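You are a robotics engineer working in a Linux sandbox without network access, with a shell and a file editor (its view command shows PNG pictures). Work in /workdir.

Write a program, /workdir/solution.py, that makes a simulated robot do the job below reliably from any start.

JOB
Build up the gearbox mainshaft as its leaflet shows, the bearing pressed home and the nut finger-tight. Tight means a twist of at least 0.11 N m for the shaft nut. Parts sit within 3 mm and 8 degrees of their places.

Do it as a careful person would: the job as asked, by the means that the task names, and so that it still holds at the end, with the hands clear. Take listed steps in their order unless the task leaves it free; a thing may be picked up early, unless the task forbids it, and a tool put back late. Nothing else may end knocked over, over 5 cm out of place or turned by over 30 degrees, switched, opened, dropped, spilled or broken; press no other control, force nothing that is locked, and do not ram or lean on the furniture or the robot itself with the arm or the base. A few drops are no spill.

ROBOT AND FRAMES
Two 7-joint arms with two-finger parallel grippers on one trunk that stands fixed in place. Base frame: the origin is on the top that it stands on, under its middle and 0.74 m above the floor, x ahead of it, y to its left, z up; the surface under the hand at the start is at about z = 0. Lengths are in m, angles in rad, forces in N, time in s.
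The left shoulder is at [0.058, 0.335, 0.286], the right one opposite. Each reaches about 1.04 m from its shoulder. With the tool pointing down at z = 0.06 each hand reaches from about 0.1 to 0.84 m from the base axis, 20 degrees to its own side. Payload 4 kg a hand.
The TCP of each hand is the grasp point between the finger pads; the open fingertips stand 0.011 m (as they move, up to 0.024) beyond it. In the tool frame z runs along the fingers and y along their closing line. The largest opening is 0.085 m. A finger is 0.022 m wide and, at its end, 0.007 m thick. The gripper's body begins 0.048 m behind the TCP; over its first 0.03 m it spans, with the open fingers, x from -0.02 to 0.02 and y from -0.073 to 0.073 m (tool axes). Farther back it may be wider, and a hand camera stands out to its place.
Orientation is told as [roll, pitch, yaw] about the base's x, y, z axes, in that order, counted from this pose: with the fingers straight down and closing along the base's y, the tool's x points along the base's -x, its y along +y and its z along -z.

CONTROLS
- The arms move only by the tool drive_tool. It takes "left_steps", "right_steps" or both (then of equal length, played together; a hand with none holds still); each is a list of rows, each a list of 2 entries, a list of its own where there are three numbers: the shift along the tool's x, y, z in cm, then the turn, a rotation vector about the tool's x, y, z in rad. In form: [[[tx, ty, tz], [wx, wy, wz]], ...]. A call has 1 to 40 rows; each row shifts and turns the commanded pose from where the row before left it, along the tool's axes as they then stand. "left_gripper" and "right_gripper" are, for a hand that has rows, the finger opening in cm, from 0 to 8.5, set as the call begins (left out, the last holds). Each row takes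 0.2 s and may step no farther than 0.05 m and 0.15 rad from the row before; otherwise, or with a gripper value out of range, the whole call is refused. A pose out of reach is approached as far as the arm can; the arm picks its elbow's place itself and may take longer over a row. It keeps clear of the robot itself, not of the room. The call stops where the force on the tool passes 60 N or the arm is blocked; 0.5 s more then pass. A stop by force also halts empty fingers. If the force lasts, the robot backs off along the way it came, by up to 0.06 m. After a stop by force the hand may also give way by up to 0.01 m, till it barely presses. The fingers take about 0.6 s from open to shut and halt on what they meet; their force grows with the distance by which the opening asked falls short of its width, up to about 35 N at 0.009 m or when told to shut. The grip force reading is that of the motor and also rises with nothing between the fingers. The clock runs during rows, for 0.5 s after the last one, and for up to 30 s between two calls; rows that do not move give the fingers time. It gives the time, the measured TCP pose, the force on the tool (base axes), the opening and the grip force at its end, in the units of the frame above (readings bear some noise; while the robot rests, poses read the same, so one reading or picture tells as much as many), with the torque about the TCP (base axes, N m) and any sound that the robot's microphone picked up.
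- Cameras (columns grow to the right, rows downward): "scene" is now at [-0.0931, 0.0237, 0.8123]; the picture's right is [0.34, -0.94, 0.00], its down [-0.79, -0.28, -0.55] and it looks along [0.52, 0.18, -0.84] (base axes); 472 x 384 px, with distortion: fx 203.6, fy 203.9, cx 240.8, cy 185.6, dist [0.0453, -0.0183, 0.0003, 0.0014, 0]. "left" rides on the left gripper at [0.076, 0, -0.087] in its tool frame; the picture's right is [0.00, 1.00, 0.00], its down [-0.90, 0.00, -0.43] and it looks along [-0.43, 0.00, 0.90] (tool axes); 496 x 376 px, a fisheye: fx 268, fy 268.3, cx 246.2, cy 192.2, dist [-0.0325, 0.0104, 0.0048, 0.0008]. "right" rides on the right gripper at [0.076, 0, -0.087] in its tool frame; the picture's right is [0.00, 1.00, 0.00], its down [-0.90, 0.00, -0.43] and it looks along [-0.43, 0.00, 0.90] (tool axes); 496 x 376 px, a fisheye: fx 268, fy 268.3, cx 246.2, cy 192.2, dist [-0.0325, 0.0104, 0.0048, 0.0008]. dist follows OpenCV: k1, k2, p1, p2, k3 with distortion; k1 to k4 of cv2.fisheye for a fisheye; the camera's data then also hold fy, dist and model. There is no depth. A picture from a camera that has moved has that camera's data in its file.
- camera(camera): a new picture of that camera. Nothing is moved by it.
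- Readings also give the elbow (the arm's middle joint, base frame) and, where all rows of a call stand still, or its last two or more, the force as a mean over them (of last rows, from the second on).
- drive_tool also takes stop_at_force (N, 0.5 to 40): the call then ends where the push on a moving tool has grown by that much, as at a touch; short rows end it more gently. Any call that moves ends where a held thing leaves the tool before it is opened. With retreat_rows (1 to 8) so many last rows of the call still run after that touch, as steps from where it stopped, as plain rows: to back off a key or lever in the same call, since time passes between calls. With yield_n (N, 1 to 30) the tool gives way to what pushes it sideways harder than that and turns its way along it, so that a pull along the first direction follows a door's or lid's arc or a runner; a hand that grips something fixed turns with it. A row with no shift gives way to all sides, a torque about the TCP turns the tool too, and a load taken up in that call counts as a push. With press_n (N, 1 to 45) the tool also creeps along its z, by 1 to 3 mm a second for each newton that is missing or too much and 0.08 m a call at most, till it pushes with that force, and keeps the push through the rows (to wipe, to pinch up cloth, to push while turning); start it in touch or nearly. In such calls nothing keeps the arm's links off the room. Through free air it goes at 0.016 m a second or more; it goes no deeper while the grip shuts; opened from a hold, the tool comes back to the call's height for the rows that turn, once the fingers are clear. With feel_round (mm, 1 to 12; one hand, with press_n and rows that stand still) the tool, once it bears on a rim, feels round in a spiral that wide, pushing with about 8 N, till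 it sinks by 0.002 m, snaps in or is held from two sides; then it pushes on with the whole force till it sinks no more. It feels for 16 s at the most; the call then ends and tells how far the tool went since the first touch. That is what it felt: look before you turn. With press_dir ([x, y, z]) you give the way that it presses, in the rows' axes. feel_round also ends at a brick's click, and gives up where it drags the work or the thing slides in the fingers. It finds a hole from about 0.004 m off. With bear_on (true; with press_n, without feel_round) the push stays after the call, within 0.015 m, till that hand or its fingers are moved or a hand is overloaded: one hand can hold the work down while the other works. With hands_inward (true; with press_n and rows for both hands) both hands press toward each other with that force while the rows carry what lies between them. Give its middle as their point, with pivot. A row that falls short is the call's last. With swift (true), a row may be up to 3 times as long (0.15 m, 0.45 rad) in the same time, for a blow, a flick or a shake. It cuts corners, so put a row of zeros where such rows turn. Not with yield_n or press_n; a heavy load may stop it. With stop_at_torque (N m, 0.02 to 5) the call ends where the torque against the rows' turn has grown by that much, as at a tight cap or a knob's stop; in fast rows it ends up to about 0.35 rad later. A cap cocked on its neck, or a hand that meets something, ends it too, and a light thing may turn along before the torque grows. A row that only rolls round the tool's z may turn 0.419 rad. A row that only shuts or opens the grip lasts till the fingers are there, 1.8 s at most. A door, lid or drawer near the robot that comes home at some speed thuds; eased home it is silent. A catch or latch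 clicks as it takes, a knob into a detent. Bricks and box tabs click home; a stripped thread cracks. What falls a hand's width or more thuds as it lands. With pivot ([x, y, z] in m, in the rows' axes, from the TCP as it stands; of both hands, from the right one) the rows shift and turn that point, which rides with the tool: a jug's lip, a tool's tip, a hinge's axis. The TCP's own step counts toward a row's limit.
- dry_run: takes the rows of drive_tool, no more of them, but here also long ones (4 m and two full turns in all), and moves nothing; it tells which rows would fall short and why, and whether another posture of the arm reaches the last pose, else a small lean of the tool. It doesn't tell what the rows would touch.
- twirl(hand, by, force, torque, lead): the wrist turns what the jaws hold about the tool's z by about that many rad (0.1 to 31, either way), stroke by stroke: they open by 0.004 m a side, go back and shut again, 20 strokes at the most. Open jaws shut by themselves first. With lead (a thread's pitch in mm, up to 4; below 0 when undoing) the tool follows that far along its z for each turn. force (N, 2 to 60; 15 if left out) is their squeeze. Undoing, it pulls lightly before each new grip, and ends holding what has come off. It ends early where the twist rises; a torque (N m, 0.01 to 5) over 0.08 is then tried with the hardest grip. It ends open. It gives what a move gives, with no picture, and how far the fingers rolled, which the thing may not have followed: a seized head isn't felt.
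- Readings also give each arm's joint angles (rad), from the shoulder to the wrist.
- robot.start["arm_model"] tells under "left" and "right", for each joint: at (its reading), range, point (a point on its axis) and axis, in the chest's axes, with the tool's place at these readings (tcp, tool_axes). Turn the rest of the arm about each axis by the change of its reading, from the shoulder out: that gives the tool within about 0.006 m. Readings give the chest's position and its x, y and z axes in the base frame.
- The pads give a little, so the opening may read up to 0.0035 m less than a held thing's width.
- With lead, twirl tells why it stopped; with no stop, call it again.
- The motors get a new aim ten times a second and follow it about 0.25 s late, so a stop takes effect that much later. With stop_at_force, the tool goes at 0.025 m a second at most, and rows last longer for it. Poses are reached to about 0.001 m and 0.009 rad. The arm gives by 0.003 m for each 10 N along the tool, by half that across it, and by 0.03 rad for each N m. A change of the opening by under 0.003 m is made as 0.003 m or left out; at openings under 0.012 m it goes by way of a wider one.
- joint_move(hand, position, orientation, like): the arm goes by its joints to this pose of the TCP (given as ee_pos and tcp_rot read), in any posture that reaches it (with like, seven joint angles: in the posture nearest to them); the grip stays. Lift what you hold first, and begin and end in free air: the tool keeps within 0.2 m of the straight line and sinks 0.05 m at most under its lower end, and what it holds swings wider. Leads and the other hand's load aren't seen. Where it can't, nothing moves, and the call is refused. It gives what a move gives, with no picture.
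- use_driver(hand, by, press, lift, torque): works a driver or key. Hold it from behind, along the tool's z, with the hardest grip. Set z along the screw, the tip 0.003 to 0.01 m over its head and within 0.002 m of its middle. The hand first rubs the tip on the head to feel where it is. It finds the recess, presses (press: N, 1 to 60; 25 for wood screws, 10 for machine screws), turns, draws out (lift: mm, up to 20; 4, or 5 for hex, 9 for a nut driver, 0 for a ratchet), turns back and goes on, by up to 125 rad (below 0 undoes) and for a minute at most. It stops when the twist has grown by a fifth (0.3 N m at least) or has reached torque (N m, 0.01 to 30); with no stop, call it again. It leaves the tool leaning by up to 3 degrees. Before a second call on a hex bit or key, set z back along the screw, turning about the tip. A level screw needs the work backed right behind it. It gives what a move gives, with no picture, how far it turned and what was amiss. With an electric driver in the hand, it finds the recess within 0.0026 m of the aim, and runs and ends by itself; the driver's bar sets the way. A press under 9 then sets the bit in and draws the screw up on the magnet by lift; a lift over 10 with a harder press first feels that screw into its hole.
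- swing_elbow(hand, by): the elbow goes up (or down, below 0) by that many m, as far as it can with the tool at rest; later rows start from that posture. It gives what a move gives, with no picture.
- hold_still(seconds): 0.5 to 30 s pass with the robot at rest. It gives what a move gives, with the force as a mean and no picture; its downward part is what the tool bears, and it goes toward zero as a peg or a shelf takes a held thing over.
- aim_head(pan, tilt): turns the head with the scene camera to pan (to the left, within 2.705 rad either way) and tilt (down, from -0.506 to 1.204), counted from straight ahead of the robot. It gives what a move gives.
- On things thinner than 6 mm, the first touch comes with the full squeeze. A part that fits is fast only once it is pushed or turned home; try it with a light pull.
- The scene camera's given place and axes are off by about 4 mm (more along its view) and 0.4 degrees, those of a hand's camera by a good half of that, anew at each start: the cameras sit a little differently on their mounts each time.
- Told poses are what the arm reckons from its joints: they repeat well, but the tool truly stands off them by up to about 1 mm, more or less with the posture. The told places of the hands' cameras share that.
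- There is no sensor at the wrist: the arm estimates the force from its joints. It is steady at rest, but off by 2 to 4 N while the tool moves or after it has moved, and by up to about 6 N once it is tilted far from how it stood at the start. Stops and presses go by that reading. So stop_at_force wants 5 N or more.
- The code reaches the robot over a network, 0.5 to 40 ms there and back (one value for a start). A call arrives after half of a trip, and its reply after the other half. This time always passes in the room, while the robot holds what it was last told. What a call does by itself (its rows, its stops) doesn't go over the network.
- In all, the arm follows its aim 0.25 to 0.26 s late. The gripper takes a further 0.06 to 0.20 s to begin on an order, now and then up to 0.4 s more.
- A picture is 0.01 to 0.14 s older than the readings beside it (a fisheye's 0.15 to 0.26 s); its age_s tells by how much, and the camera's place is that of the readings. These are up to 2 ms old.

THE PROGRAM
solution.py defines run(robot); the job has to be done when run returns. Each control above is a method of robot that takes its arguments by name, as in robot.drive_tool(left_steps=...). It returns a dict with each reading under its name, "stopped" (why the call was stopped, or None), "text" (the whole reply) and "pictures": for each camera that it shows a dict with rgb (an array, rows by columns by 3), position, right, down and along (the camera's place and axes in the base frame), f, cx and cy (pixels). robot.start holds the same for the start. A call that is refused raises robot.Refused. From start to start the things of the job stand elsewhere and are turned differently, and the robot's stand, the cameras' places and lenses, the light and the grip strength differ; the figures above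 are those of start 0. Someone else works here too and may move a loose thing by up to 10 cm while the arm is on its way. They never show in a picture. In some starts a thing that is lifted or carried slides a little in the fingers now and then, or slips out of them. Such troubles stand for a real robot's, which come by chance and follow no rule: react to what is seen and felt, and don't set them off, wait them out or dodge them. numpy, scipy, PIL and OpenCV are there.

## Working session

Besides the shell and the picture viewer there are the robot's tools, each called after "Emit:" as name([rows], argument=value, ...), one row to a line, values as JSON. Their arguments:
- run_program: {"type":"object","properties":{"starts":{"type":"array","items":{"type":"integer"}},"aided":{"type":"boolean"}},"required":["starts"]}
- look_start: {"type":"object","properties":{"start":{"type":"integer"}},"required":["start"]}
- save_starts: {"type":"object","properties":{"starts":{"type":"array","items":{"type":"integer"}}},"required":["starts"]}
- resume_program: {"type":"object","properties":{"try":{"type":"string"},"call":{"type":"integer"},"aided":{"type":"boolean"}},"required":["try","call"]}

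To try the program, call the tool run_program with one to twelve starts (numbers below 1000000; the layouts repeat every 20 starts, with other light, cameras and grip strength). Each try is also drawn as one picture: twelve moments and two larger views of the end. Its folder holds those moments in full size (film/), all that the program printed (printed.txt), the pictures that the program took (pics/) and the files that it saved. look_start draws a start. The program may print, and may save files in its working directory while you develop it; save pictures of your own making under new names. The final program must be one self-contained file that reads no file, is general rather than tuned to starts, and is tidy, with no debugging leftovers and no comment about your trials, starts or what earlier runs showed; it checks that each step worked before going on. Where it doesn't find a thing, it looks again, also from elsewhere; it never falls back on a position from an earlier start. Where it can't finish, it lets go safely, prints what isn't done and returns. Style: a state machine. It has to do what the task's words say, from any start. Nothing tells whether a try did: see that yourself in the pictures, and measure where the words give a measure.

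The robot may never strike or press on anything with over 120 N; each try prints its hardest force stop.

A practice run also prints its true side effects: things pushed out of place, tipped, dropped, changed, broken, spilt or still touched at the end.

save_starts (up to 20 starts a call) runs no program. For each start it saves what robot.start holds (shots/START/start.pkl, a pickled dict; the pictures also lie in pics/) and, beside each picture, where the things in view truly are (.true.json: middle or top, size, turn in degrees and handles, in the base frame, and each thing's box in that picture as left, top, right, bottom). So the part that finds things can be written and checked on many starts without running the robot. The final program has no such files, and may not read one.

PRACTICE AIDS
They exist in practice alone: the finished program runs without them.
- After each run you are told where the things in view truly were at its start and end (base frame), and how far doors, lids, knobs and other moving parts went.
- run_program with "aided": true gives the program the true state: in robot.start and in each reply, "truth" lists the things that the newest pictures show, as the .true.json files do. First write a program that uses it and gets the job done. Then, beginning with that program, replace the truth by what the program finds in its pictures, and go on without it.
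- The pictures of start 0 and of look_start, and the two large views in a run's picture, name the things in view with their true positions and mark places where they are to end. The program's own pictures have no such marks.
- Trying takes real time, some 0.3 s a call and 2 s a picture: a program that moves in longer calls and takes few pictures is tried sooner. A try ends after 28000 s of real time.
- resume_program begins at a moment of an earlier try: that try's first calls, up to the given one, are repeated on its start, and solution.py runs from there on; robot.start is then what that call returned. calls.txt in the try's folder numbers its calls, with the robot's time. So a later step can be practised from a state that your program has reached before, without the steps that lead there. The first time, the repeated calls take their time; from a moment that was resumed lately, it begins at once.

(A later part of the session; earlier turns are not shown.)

```bash
cd /workdir/dev; cat p4_find.py
```

```text
class Slab:
    """A flat rectangle that parts lie on or lean against: the mat, or the plate of the shaft's stand."""

    def __init__(self, centre, half, turn, base, top):
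        self.centre, self.half, self.axes = np.r_[centre[:2], 0.0], half, rotation(UP * turn)
        self.top, self.thickness = top, top - base

    def margins(self, points):
        return np.moveaxis(np.abs((points - self.centre) @ self.axes[:, :2]) - self.half, -1, 0)

    def off(self, points):
        """How far points lie outside the edge; below 0 inside it."""
        return np.maximum(*self.margins(points))

    def outward(self, point):
        """The way out over the edge that is nearest to a point."""
        way = self.axes[:, np.argmax(self.margins(point))]
        return way * np.sign(way @ (point - self.centre))

    def propping(self, kind, spots):
        """For each spot, the lean of a part there that rests on the edge and on the ground beside it."""
        off, tilt = self.off(spots), 0.3
        for _ in range(6):
            run = off - kind.height / 2 * np.sin(tilt) + kind.radius * np.cos(tilt)
            tilt = np.minimum(np.arctan2(self.thickness, run), 1.0)
        return np.cross(UP, self.outward(spots.mean(0))) * tilt[:, None]

    def unpropped(self, kind, tops, axis):
        """How far the underside of a leaning part is from lying on the edge."""
        feet = tops - kind.height * axis
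        outward, off = self.outward(feet[0]), self.off(feet)
        height = feet[:, 2] + off * (axis @ outward) / axis[:, 2] - self.top
        return (np.abs(height) + kind.radius * np.abs(axis @ np.cross(UP, outward))
                + np.maximum(np.abs(off) - kind.radius, 0.0) + (axis @ outward < 0.15))


class Bench:
    """What a survey shows from above: the mat, where things stand, how high they may be, and which are new."""
    STEP, LEVELS = 0.002, (0.012, 0.022, 0.034, 0.05, 0.07, 0.095, 0.125, 0.16, 0.21)

    def __init__(self, views, known, handled=False):
        self.views, self.plate = views, None
        middle = np.mean([view.origin[1] for view in views])
        self.cells = np.stack(np.meshgrid(np.arange(-0.06, 0.8, self.STEP), middle + np.arange(-0.7, 0.7, self.STEP),
                                          MAT_TOP, indexing="ij"), -1)[:, :, 0]
        seen = np.array([view.shows(self.cells) for view in views])
        bare, mat = np.moveaxis([sample(view.ground, view.project(self.cells)) for view in views], -1, 0)[:2] * seen
        self.clutter = (1 - (bare.max(0) + bare.sum(0) / np.maximum(seen.sum(0), 1)) / 2).astype(np.float32)
        self.surveyed = seen.any(0)
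        green = np.uint8((mat.max(0) > 0.5) & ((bare - mat).max(0) < 0.5))
        points = self.cells[largest_patch(cv2.morphologyEx(green, cv2.MORPH_OPEN, disc(3)))]
        centre, size, turn = cv2.minAreaRect(np.float32(1000 * points[:, :2]))
        self.mat = Slab(np.array(centre) / 1000, np.array(size) / 2000 + 0.001, np.radians(turn), 0.0, MAT_TOP)
        self.floors, self.novelty = MAT_TOP * (self.mat.off(self.cells) < 0), np.zeros_like(self.clutter)
        if known:
            self.novelty[known.plate.off(self.cells) < 0] = 0.25 * handled
            was_bare = known.under(cv2.dilate(known.clutter, disc(2)), self.cells) < 0.45
            self.novelty[(self.clutter > 0.6) & was_bare & self.surveyed] = 1.0
        self.heights = np.full(self.cells.shape[:2], TALLEST, np.float32)
        for view in views:
            self.carve(view)

    def carve(self, view):
        """Nothing stands as high as a point through which the bare ground is seen."""
        for level in self.LEVELS:
            unknown = self.heights > level
            points = self.cells[unknown] + UP * (level - MAT_TOP)
            clear = view.shows(points) & (sample(view.ground, view.project(points))[:, 0] > 0.5)
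            self.heights[unknown] = np.where(clear, level * (level > MAT_TOP), self.heights[unknown])

    def remove(self, part):
        """Takes a part off the maps; a peg that it was perched on stays."""
        emptied = self.around(part.centre, part.kind.radius + 0.004) & (self.heights < TALLEST)
        self.heights[emptied] = self.surveyed[emptied] = self.novelty[:] = 0
        self.clutter[emptied] = 0.5 * (part.gap(part.top[None], part.axes[None])[0] > 0.004)

    def around(self, place, radius):
        return np.linalg.norm(self.cells[..., :2] - place[:2], axis=-1) < radius

    def under(self, layer, points):
        """The values of a map at the cells under these points."""
        row, column = (np.clip((points[..., i] - self.cells[0, 0, i]) / self.STEP + 0.5, 0, layer.shape[i] - 1) for i in (0, 1))
        return layer[row.astype(int), column.astype(int)]

    def floor(self, points):
        return self.under(self.floors, points)

    def add_plate(self, shaft, turn):
        self.plate = Slab(shaft, 0.051, turn, MAT_TOP, PLATE_TOP)
        self.floors[self.plate.off(self.cells) < 0] = PLATE_TOP

    def views_of(self, place):
        """The nearest views of a place, without those in which something stands in the way."""
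        showing = sorted((view for view in self.views if view.shows(place)), key=lambda view: np.linalg.norm(view.origin - place))
        around = place + np.vstack([ring(0.02), ring(0.035)])
        bare = [sample(view.ground, view.project(around))[:, 0].mean() for view in showing]
        return [view for view, share in zip(showing, bare) if share >= 0.7 * max(bare) - 0.1][:3]

    def remoteness(self, points):
        """A penalty for places far from the mat, where the parts of other kits lie."""
        return 3 * np.maximum(self.mat.off(points) - 0.15, 0.0)

    def roundness(self, radius):
        """How much each cell looks like the middle of a free-standing thing of this radius."""
        inner, outer = (np.float32(disc(r / self.STEP)) for r in (radius, radius + 0.008))
        body, both = (cv2.filter2D(self.clutter, -1, kernel) for kernel in (inner, outer))
        return (body / inner.sum() - (both - body) / (outer.sum() - inner.sum())) * self.surveyed

    def places(self, kind, count):
        """The places that look most like a part of this kind."""
        score = self.roundness(kind.radius) + blur(self.novelty, 0.4 * kind.radius / self.STEP)
        score -= self.remoteness(self.cells)
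        likely = score > 0.06
        tops = self.cells[likely] + UP * (self.floor(self.cells[likely]) + kind.height - MAT_TOP)[:, None]
        total, weight = np.zeros(len(tops)), np.full(len(tops), 0.3)
        for view in self.views:
            shown = view.shows(tops)
            if shown.any():
                total[shown] += kind.outline.match([view], tops[shown], np.eye(3), True)
                weight[shown] += 1
        score[likely] += 1.5 * np.maximum(total / weight, 0.0)
        peaks = likely & (score == cv2.dilate(score, disc(7)))
        return self.cells[peaks][np.argsort(-score[peaks])[:count]]


def find_stand(bench, guess):
    """The place of the shaft's tip, the turn of its plate and their match, from the plate's outline."""
    def merits(rows, coarse=False):
        tips = np.c_[rows[:, :2], np.full(len(rows), SHAFT_TOP)]
        return PLATE.match(views, tips, rotation(rows[:, 2:] * UP), coarse)

    views = bench.views_of(np.r_[guess[:2], MAT_TOP]) or bench.views
    rows = np.array([[*place, turn] for place in guess[:2] + lattice(0.012, 0.003) for turn in np.arange(-7, 8) * np.pi / 30])
    fits = [climb(merits, row, [0.002, 0.002, 0.03]) for row in rows[np.argsort(-merits(rows, True))[:4]]]
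    row, merit = max(fits, key=lambda fit: fit[1])
    return np.r_[row[:2], SHAFT_TOP], row[2], merit


def find_tip(views, guess):
    """The middle of the shaft's end face, and its match."""
    def merits(rows, coarse=False):
        return TIP.match(views, rows, np.eye(3), coarse) - 30 * np.abs(rows[:, 2] - SHAFT_TOP)

    spots = np.r_[guess[:2], SHAFT_TOP] + lattice(0.007, 0.001, 3)
    return climb(merits, spots[merits(spots, True).argmax()], [0.0005, 0.0005, 0.001])


def match_on_shaft(kind, views, shaft, heights, play):
    """How well the views show a part on the shaft, at most so far off its axis, with its foot at each of the heights."""
    turns = np.arange(0, kind.period + 1e-6, 0.045)
    rows = np.array([[*(shaft[:2] + shift), turn] for shift in lattice(play, 0.001) for turn in turns])
    axes = rotation(rows[:, 2:] * UP)
    return np.array([kind.outline.match(views, rows * [1, 1, 0] + UP * (foot + kind.height), axes).max()
                     for foot in heights + shaft[2] - SHAFT_TOP])


def pose_axes(values):
    """Axes from rows of lean about x, lean about y and turn."""
    return rotation(values * [1, 1, 0]) @ rotation(values * UP)


class Sighting:
    """The pose of a part that fits some views best, searched for round a place."""

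    def __init__(self, kind, views, bench, place, reach):
        self.kind, self.views, self.bench = kind, views, bench
        self.slab = min(bench.mat, bench.plate, key=lambda slab: abs(slab.off(place)))
        self.step = np.mean([np.linalg.norm(view.origin - place) for view in views]) / 130
        self.spots = np.c_[place[:2] + lattice(reach, self.step), np.zeros(len(lattice(reach, self.step)))]
        self.novelty = min(2 * bench.under(bench.novelty, place + ring(0.5 * kind.radius)).mean(), 1.0)
        self.least = kind.least * (1 - 0.5 * self.novelty)
        starts = [self.scan([np.zeros(3)], 1, lift) for lift in {0.0, kind.perch}]
        starts.append(self.scan(np.vstack([ring(tilt, count=12)[1:] for tilt in (0.22, 0.44, 0.7)]), 2))
        if abs(self.slab.off(place)) < kind.radius + reach:
            starts.append(self.scan([self.slab.propping(kind, self.spots)], 1))
        if kind.radius < 1.4 * kind.height and kind is not UPTURNED:
            starts.append(self.scan(ring(kind.lying_tilt, count=24)[1:], 2))
        fits = [self.refine(row) for row in np.vstack(starts)]
        self.fits = [(row, merit, self.doubt(row)) for row, merit in fits]  #DBG
        self.merit, values = max(((merit - self.doubt(row), row) for row, merit in fits), key=lambda fit: fit[0])
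        self.values = values
        self.top, self.axes, self.tilt = values[:3], pose_axes(values[3:]), np.linalg.norm(values[3:5])
        self.centre = self.top - kind.height / 2 * self.axes[:, 2]
        self.promise = self.merit + 0.4 * self.novelty - bench.remoteness(self.centre)

    def stood_at(self, spot):
        """The same part, upright on a spot."""
        part = copy(self)
        part.top, part.centre = spot + UP * self.kind.height, spot + UP * self.kind.height / 2
        part.axes, part.tilt = np.eye(3), 0.0
        return part

    def flipped(self):
        """The same part, told from its other end."""
        part = copy(self)
        part.kind = UPTURNED if self.kind is DOUBLE else self.kind
        part.top, part.axes, part.tilt = 2 * self.centre - self.top, self.axes * [1, -1, -1], np.pi - self.tilt
        return part

    @property
    def lying(self):
        return self.axes[2, 2] < LYING

    def faces(self, view):
        """Whether a view shows enough of the part's top to tell its pose."""
        return not self.lying and self.axes[:, 2] @ unit(view.origin - self.top) > 0.45

    def vanished(self, view):
        """Whether a view shows next to none of the part's edges, or bare ground in its stead."""
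        pose = [view], self.top[None], self.axes[None]
        return self.faces(view) and self.kind.outline.match(*pose)[0] < 0.12 or self.kind.see_through(*pose)[0] > 0.6

    def gap(self, tops, axes):
        """How far a part's lowest point is above the ground."""
        hull = tops[:, None] + self.kind.hull @ np.swapaxes(axes, -1, -2)
        return (hull[..., 2] - self.bench.floor(hull)).min(1) - 0.002 * np.hypot(*axes[:, :2, 2].T)

    def merits(self, rows, coarse=False):
        kind, tops, axes = self.kind, rows[:, :3], pose_axes(rows[:, 3:])
        gap, axis = self.gap(tops, axes), axes[:, :, 2]
        afloat = np.maximum(np.maximum(-gap, gap - kind.perch) - self.step / 2, 0.0)
        misfit = 20 * afloat + kind.radius / 0.04 * kind.see_through(self.views, tops, axes)
        if axis[0, 2] < LYING:
            misfit += 0.3 * np.abs(axis[:, 2] - np.cos(kind.lying_tilt))
            return kind.match_lying(self.views, tops, axes, coarse) - misfit
        if rows[0, 3:5].any():
            misfit += np.clip(20 * (self.slab.unpropped(kind, tops, axis) - 0.0015), 0.0, 0.07)
        facing = np.mean([axis @ unit(view.origin - tops[0]) for view in self.views], 0)
        return kind.outline.match(self.views, tops, axes, coarse) - misfit - np.maximum(0.35 - facing, 0.0) * 3

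    def scan(self, leans, count, lift=0.0):
        """The best few poses at rest on the spots, one for each lean."""
        best = []
        for lean in leans:
            rows = np.c_[self.spots, lean + 0 * self.spots]
            axes = pose_axes(rows[:, 3:])
            rows[:, :3] += self.kind.height / 2 * axes[:, :, 2]
            rows[:, 2] += lift - self.gap(rows[:, :3], axes)
            merits = self.merits(rows, True)
            best.append((merits.max(), rows[merits.argmax()]))
        return [row for _, row in sorted(best, key=lambda start: -start[0])[:count]]

    def refine(self, row):
        lean = 0.05 * row[3:5].any()
        spread = np.array([self.step / 2, self.step / 2, 0.0015, lean, lean, 0.0])
        row, _ = climb(lambda rows: self.merits(rows, True), row, spread, 4)
        if self.kind.period:
            turns = np.arange(0, self.kind.period, min(self.kind.period / 6, 0.04))
            rows = row + np.outer(turns, [0, 0, 0, 0, 0, 1])
            row, spread[5] = rows[self.merits(rows).argmax()], 0.04
        return climb(self.merits, row, 0.7 * spread)

    def doubt(self, row):
        """What speaks against a pose besides its edges: a rim that is missing, a bright bore, the colour, a crowd."""
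        kind, axes = self.kind, pose_axes(row[3:])

        def seen(layer, radius, depth=0.0, plane=axes):
            points = row[:3] - depth * axes[:, 2] + ring(radius) @ plane.T
            return np.array([sample(getattr(view, layer), view.project(points)) for view in self.views])

        if axes[2, 2] < LYING:
            skin, doubt = seen("rgb", 0.3 * kind.height, kind.height / 2, np.eye(3)), 0.2 - 0.12 * self.novelty
            halo = seen("ground", np.hypot(kind.radius, kind.height / 2) + 0.004, kind.height / 2, np.eye(3))
        else:
            skin = seen("rgb", kind.face)
            halo = np.maximum(*[seen("ground", kind.radius + 0.005, depth) for depth in (0.0, kind.height)])
            glow = np.mean(tint(seen("rgb", 0.003).mean(1))[:, 2] - halo[..., 2].mean(1))
            doubt = 0.6 * kind.outline.unevenness(self.views, row[:3], axes) + 0.5 * max(glow + 0.2, 0.0) * (not kind.perch)
        off_colour = np.linalg.norm(tint(skin.mean(1)).mean(0)[:2] - kind.colour)
        allowed = 0.035 + 40 * self.step + 0.25 * np.linalg.norm(kind.colour) + 0.1 * (1 - axes[2, 2])
        doubt += 1.5 * max(off_colour - allowed, 0.0)
        return doubt + 0.25 * (1 - halo[..., 0].mean())
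```

```bash
cd /workdir/dev; cat p3_arm.py p5_plan.py
```

```text
class Arm:
    """One arm with its gripper and camera. Every move starts from the measured pose."""

    def __init__(self, robot, side):
        self.robot, self.side, self.sign = robot, side, 1 if side == "left" else -1
        model = robot.start["arm_model"][side]
        self.shoulder = np.array(model["point"][1]) + robot.start["chest position"]
        self.roll_sense = np.sign(model["axis"][6][2])
        self.eye, self.open_pictures = HAND_CAMERA, []
        self.read(robot.start)

    def read(self, reply):
        self.reply = reply
        self.position = np.array(reply[self.side + "_ee_pos"])
        turn = Rotation.from_euler("xyz", reply[self.side + "_tcp_rot"]).as_matrix()
        self.axes = turn @ TOOL_AT_REST
        self.opening = reply[self.side + "_finger_gap"]
        self.joints = reply[self.side + "_joint angles"]
        self.roll = self.roll_sense * self.joints[6]

    def look(self):
        reply = self.robot.camera(camera=self.side)
        picture = reply["pictures"][self.side]
        if self.opening > WIDE_OPEN - 0.001 and len(self.open_pictures) < 5:
            self.open_pictures.append(picture)
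            self.eye = find_eye(self.open_pictures)
        record(self, reply)  #DBG
        return View(picture, self.position + self.axes @ self.eye, self.axes @ HAND_CAMERA_AXES, (self.position, self.axes))

    def polar(self, position, axes):
        """Bearing, distance and height of the wrist from the shoulder."""
        wrist = position - WRIST_TO_TCP * axes[:, 2] - self.shoulder
        return np.array([np.arctan2(wrist[1], wrist[0]), np.hypot(wrist[0], wrist[1]), wrist[2]])

    def roll_at(self, position, axes):
        return wrap(split_axes(axes)[0] - self.polar(position, axes)[0])

    def reaches(self, position, axes):
        bearing, out, height = self.polar(position, axes)
        return (0.258 < np.hypot(out, height) < 0.715 and out > 0.165 and abs(bearing) < 1.9
                and abs(self.roll_at(position, axes)) < 2.5)

    def wound_up(self):
        """Whether the joints of the shoulder have turned far against each other."""
        return abs(self.joints[0] + self.sign * self.polar(self.position, self.axes)[0]) > 1.3

    def unwind(self, position, axes):
        """Goes by the joints to a pose, in the plain posture with the elbow up."""
        plain = [-self.sign * self.polar(position, axes)[0], 0.4, 0.0, 1.4, 0.0, 1.35, 0.0]
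        orientation = Rotation.from_matrix(axes @ TOOL_AT_REST).as_euler("xyz")
        with suppress(self.robot.Refused):
            self.read(self.robot.joint_move(hand=self.side, position=position.tolist(), orientation=orientation.tolist(),
                                            like=plain))

    def within_reach(self, position, nearest, farthest):
        """The place drawn in or pushed out until its distance from the shoulder suits."""
        offset = (position - self.shoulder) * [1, 1, 0]
        return position - offset + unit(offset) * np.clip(np.linalg.norm(offset), nearest, farthest)

    def line(self, position, axes, step=0.04, start=None):
        """Poses along a straight line."""
        origin, origin_axes = start or (self.position, self.axes)
        turn = rotation_vector(axes @ origin_axes.T)
        count = int(max(np.linalg.norm(position - origin) / step, np.linalg.norm(turn) / 0.13)) + 1
        return [(origin + s * (position - origin), rotation(s * turn) @ origin_axes)
                for s in np.arange(1, count + 1) / count]

    def arc(self, start, end):
        """Poses along a way round the shoulder on which the wrist does not wind up."""
        first, last = (np.r_[self.polar(p, a)[:2], p[2], self.roll_at(p, a), split_axes(a)[1]] for p, a in (start, end))
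        first[3] = self.roll + wrap(first[3] - self.roll)
        for count in range(1, 80):
            poses = []
            for bearing, out, height, roll, *lean in np.linspace(first, last, count + 1):
                a = rotation(lean) @ tool_axes(bearing + roll)
                p = self.shoulder + out * np.array([np.cos(bearing), np.sin(bearing), 0.0]) + WRIST_TO_TCP * a[:, 2]
                poses.append((np.r_[p[:2], height], a))
            if all(np.linalg.norm(q - p) < 0.045 and np.trace(a.T @ b) > 1 + 2 * np.cos(0.14)
                   for (p, a), (q, b) in pairwise(poses)):
                break
        return poses[1:]

    def route(self, position, axes, height):
        """Poses that go up to a height, across, and down."""
        first, last = (np.r_[p[:2], max(p[2], height)] for p in (self.position, position))
        return (self.line(first, self.axes) + self.arc((first, self.axes), (last, axes))
                + self.line(position, axes, start=(last, axes)))

    def steps(self, poses):
        rows = [[(100 * a.T @ (q - p)).tolist(), rotation_vector(a.T @ b).tolist()]
                for (p, a), (q, b) in pairwise([(self.position, self.axes)] + poses)]
        return {self.side + "_steps": rows}

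    def can_play(self, poses):
        sparse = poses[::-(len(poses) // 40 + 1)][::-1]
        try:
            return dry_log(self.robot.dry_run(**self.steps(sparse))["text"], poses)  #DBG
#FIN            return "fall short" not in self.robot.dry_run(**self.steps(sparse))["text"]
        except self.robot.Refused:
            return False

    def drive(self, poses, opening=None, **options):
        """Plays the poses; returns whether the last one was reached."""
        if opening is not None:
            options[self.side + "_gripper"] = 100 * float(np.clip(opening, 0.0, WIDE_OPEN))
        for first in range(0, len(poses), 40):
            self.read(self.robot.drive_tool(**self.steps(poses[first:first + 40]), **options))
            heard(self)  #DBG
            if self.reply["stopped"] or "out of reach" in self.reply["text"]:
                return False
        return True

    def move(self, position, axes, step=0.04, **options):
        """Goes straight to a pose and lets the arm come to rest."""
        return self.drive(self.line(position, axes, step) + [(position, axes)], **options)

    def feel(self, position, axes):
        """Goes slowly to a pose, but no farther than to a touch."""
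        return self.drive(self.line(position, axes, 0.004), stop_at_force=6)

    def twirl(self, angle):
        """Turns the held nut along its thread; returns how far it turned and whether the twist stopped it."""
        self.read(self.robot.twirl(hand=self.side, by=angle, lead=NUT_PITCH * np.sign(angle), torque=NUT_TWIST))
        return self.reply["fingers rolled"], "twist" in (self.reply["stopped"] or "")

    def wait(self, rows=2, **options):
        self.drive([(self.position, self.axes)] * rows, **options)


Grasp = namedtuple("Grasp", "position axes hover part clearance")


def hand_points(opening):
    """Points on the fingers, the gripper's body, the camera and the wrist, in tool axes."""
    tip, inner = fingertip(opening), opening / 2
    flanks = [(0.011, inner + thickness, tip - back) for thickness, back in
              ((0.0, 0.0), (0.004, 0.0), (0.008, 0.0), (0.0, 0.01), (0.009, 0.01), (0.013, 0.02))]
    flanks += [(0.016, inner + 0.022, tip - 0.035), (0.02, 0.02, -0.048)]
    flanks += [(0.02, max(inner + 0.03, 0.06), z) for z in (-0.048, -0.063, -0.078)]
    points = [(x, side * y, z) for width, y, z in flanks for side in (-1, 1) for x in (-width, 0.0, width)]
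    points += [(x, y, z) for x in (0.05, 0.076, 0.1) for y in (-0.024, 0.0, 0.024) for z in (-0.075, -0.11)]
    return np.vstack([points] + [ring(0.046, z, 10)[1:] for z in np.arange(-0.3, -0.07, 0.03)])


class Clearance:
    """Rates poses of a hand by how near they come to what may stand on the bench."""

    def __init__(self, bench, shaft, spared=None):
        heights = np.maximum(bench.heights, np.float32(0.022) * (bench.clutter > 0.35))
        margins = bench.plate.margins(bench.cells)
        on_plate = margins.max(0) < 0.003
        heights[on_plate] = (PLATE_TOP + 0.006) * (margins.min(0)[on_plate] > -0.02)
        if spared:
            heights[bench.around(spared.centre, spared.kind.radius + 0.005) & (heights < TALLEST)] = 0.0
        along_edge = np.abs(bench.mat.off(bench.cells)) < 0.005
        heights[along_edge] = cv2.morphologyEx(heights, cv2.MORPH_OPEN, disc(2))[along_edge]
        heights[bench.around(shaft, 0.031)] = SHAFT_TOP + 0.004
        self.bench, self.shaft = bench, shaft
        self.maps = np.dstack([cv2.dilate(heights, disc(cells)) for cells in (0, 2, 5)])

    def cost(self, positions, axes, opening):
        points = positions[:, None] + hand_points(opening) @ np.swapaxes(axes, 1, 2)
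        heights = self.bench.under(self.maps, points)
        depths = np.clip((heights - points[..., 2:]) / 0.01, 0.0, 1.0) * (heights > 0)
        sunk = np.maximum(self.bench.floor(points) - points[..., 2], 0.0).max(1)
        at_shaft = (np.linalg.norm((points - self.shaft)[..., :2], axis=-1) < 0.02) & (points[..., 2] < SHAFT_TOP + 0.004)
        return depths.sum(1) @ (1.0, 0.25, 0.05) + 10000 * sunk + 2 * BARRED * at_shaft.any(1)

    def route(self, arm, position, axes):
        """A way to a pose that passes over everything tall."""
        poses = arm.route(position, axes, CARRY_HEIGHT)
        under = np.array([p + ring(0.06, count=8) for p, _ in poses])
        tall = (self.bench.under(self.maps[..., 2], under) >= TALLEST) & (under[..., 0] > self.bench.mat.centre[0] + 0.15)
        return arm.route(position, axes, TALLEST + 0.045) if tall.any() else poses


class Hold:
    """How a part sits in a hand: its top's place in tool axes, the tool's tilt against its axis, and its turn."""

    def __init__(self, kind, top, tilt, turn):
        self.kind, self.top, self.tilt, self.turn = kind, top, tilt, turn
        self.foot = top - kind.height * np.array([np.sin(tilt), 0.0, -np.cos(tilt)])

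    @classmethod
    def after_closing(cls, part, position, axes):
        """The hold once the pads have centred a part and squared it up."""
        local = axes.T @ part.axes
        tilt = np.arctan2(local[0, 2], -local[2, 2])
        upright = tool_axes(0.0, tilt) @ local
        return cls(part.kind, axes.T @ (part.top - position) * [1, 0, 1], tilt, np.arctan2(upright[1, 0], upright[0, 0]))

    def remeasured(self, views):
        """The hold as the hand's own pictures show it, and their match."""
        views, believed = [view.from_hand() for view in views], np.r_[self.top, self.tilt, self.turn]

        def merits(rows, coarse=False):
            axes = rotation(-rows[:, 3:4] * [0, 1, 0]) @ tool_axes(0.0) @ rotation(rows[:, 4:] * UP)
            change = np.linalg.norm((rows - believed) / (0.005, 0.004, 0.01, 0.15, 1.0), axis=1)
            beyond_pads = np.maximum(rows[:, 2] + 0.002 - fingertip(self.kind.grip), 0.0)
            return self.kind.outline.match(views, rows[:, :3], axes, coarse) - 0.15 * np.tanh(change) - 100 * beyond_pads

        slides = believed + [[x, 0.0, z, tilt, 0.0] for x, z in lattice(0.014, 0.0015) for tilt in np.arange(-3, 4) * 0.2]
        fits = []
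        for start in (believed, *slides[np.argsort(-merits(slides, True))[:3]]):
            start, _ = climb(lambda rows: merits(rows, True), start, [0.001, 0.0003, 0.001, 0.05, 0.0], 4)
            fits.append(climb(merits, start, [0.0005, 0.0003, 0.0007, 0.03, 0.06 * bool(self.kind.period)]))
        values, match = max(fits, key=lambda fit: fit[1])
        return Hold(self.kind, values[:3], *values[3:]), match

    def pose(self, foot, heading):
        """The pose of the tool that has the part upright with its foot at a place."""
        axes = tool_axes(heading, self.tilt)
        return foot - axes @ self.foot, axes

    def resting(self, spot, heading):
        """The pose of the tool that puts the part down: so that it comes to stand, or on its side if it is upside down."""
        kind, lean = self.kind, np.clip(self.tilt, *STEEPEST_LEANS)
        if kind is UPTURNED:
            lean = self.tilt - np.sign(self.tilt) * kind.lying_tilt
        axes = tool_axes(heading, lean)
        depth = -((kind.hull + kind.height / 2 * UP) @ rotation([0.0, self.tilt - lean, 0.0])[2]).min()
        return spot + depth * UP - axes @ (self.top + self.foot) / 2, axes


def bites(part, tilt):
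    """Ways to set the pads on a part: the depth under its top, and where the fingertips' middle is from there."""
    kind = part.kind
    if part.lying:
        return [(min(kind.height / 2, 0.007), np.array([0.0, 0.0, 0.0045]))]
    ways = [(kind.bite - (0.011 - abs(shift)) * abs(np.sin(tilt)) - shallower, np.array([shift, 0.0, 0.0]))
            for shift in {0.0, 0.007 * np.sign(tilt)} for shallower in (0.0, 0.002, 0.004)]
    return [(depth, offset) for depth, offset in ways if depth > 0.0025]


def grasp_options(part):
    """Poses from which the pads close across a part's diameter, each with how awkward it is."""
    kind, options, by_flats = part.kind, [], part.kind is NUT and not part.lying
    tilts = {*np.arange(-4, 6) / 5, *np.clip([-part.tilt, part.tilt], *STEEPEST_LEANS)}
    if part.lying or kind is UPTURNED:
        tilts = {sign * tilt for sign in (-1, 1) for tilt in ((0.8, 1.0, 1.2, 1.4, 1.6) if part.lying else (0.6, 0.8))}
    downhill = np.arctan2(-part.axes[2, 1], -part.axes[2, 0]) if part.tilt and not by_flats else 0.0
    for heading, tilt in product(downhill + np.arange(0, 2 * np.pi - 0.01, np.pi / (3 if by_flats else 12)), tilts):
        axes, tipping = part.axes @ tool_axes(heading, tilt), abs(tilt - np.clip(tilt, *STEEPEST_LEANS))
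        awkward = 2 * (tilt != 0) + abs(tilt) + 8 * (1 + axes[2, 2]) + (12 if kind is UPTURNED else 8 * tipping ** 2)
        for depth, offset in bites(part, tilt) if axes[2, 2] < -0.4 else ():
            position = part.top - depth * part.axes[:, 2] + axes @ (offset - UP * fingertip(kind.grip))
            options.append((position, axes, awkward + 0.016 / depth, part))
    return options
```

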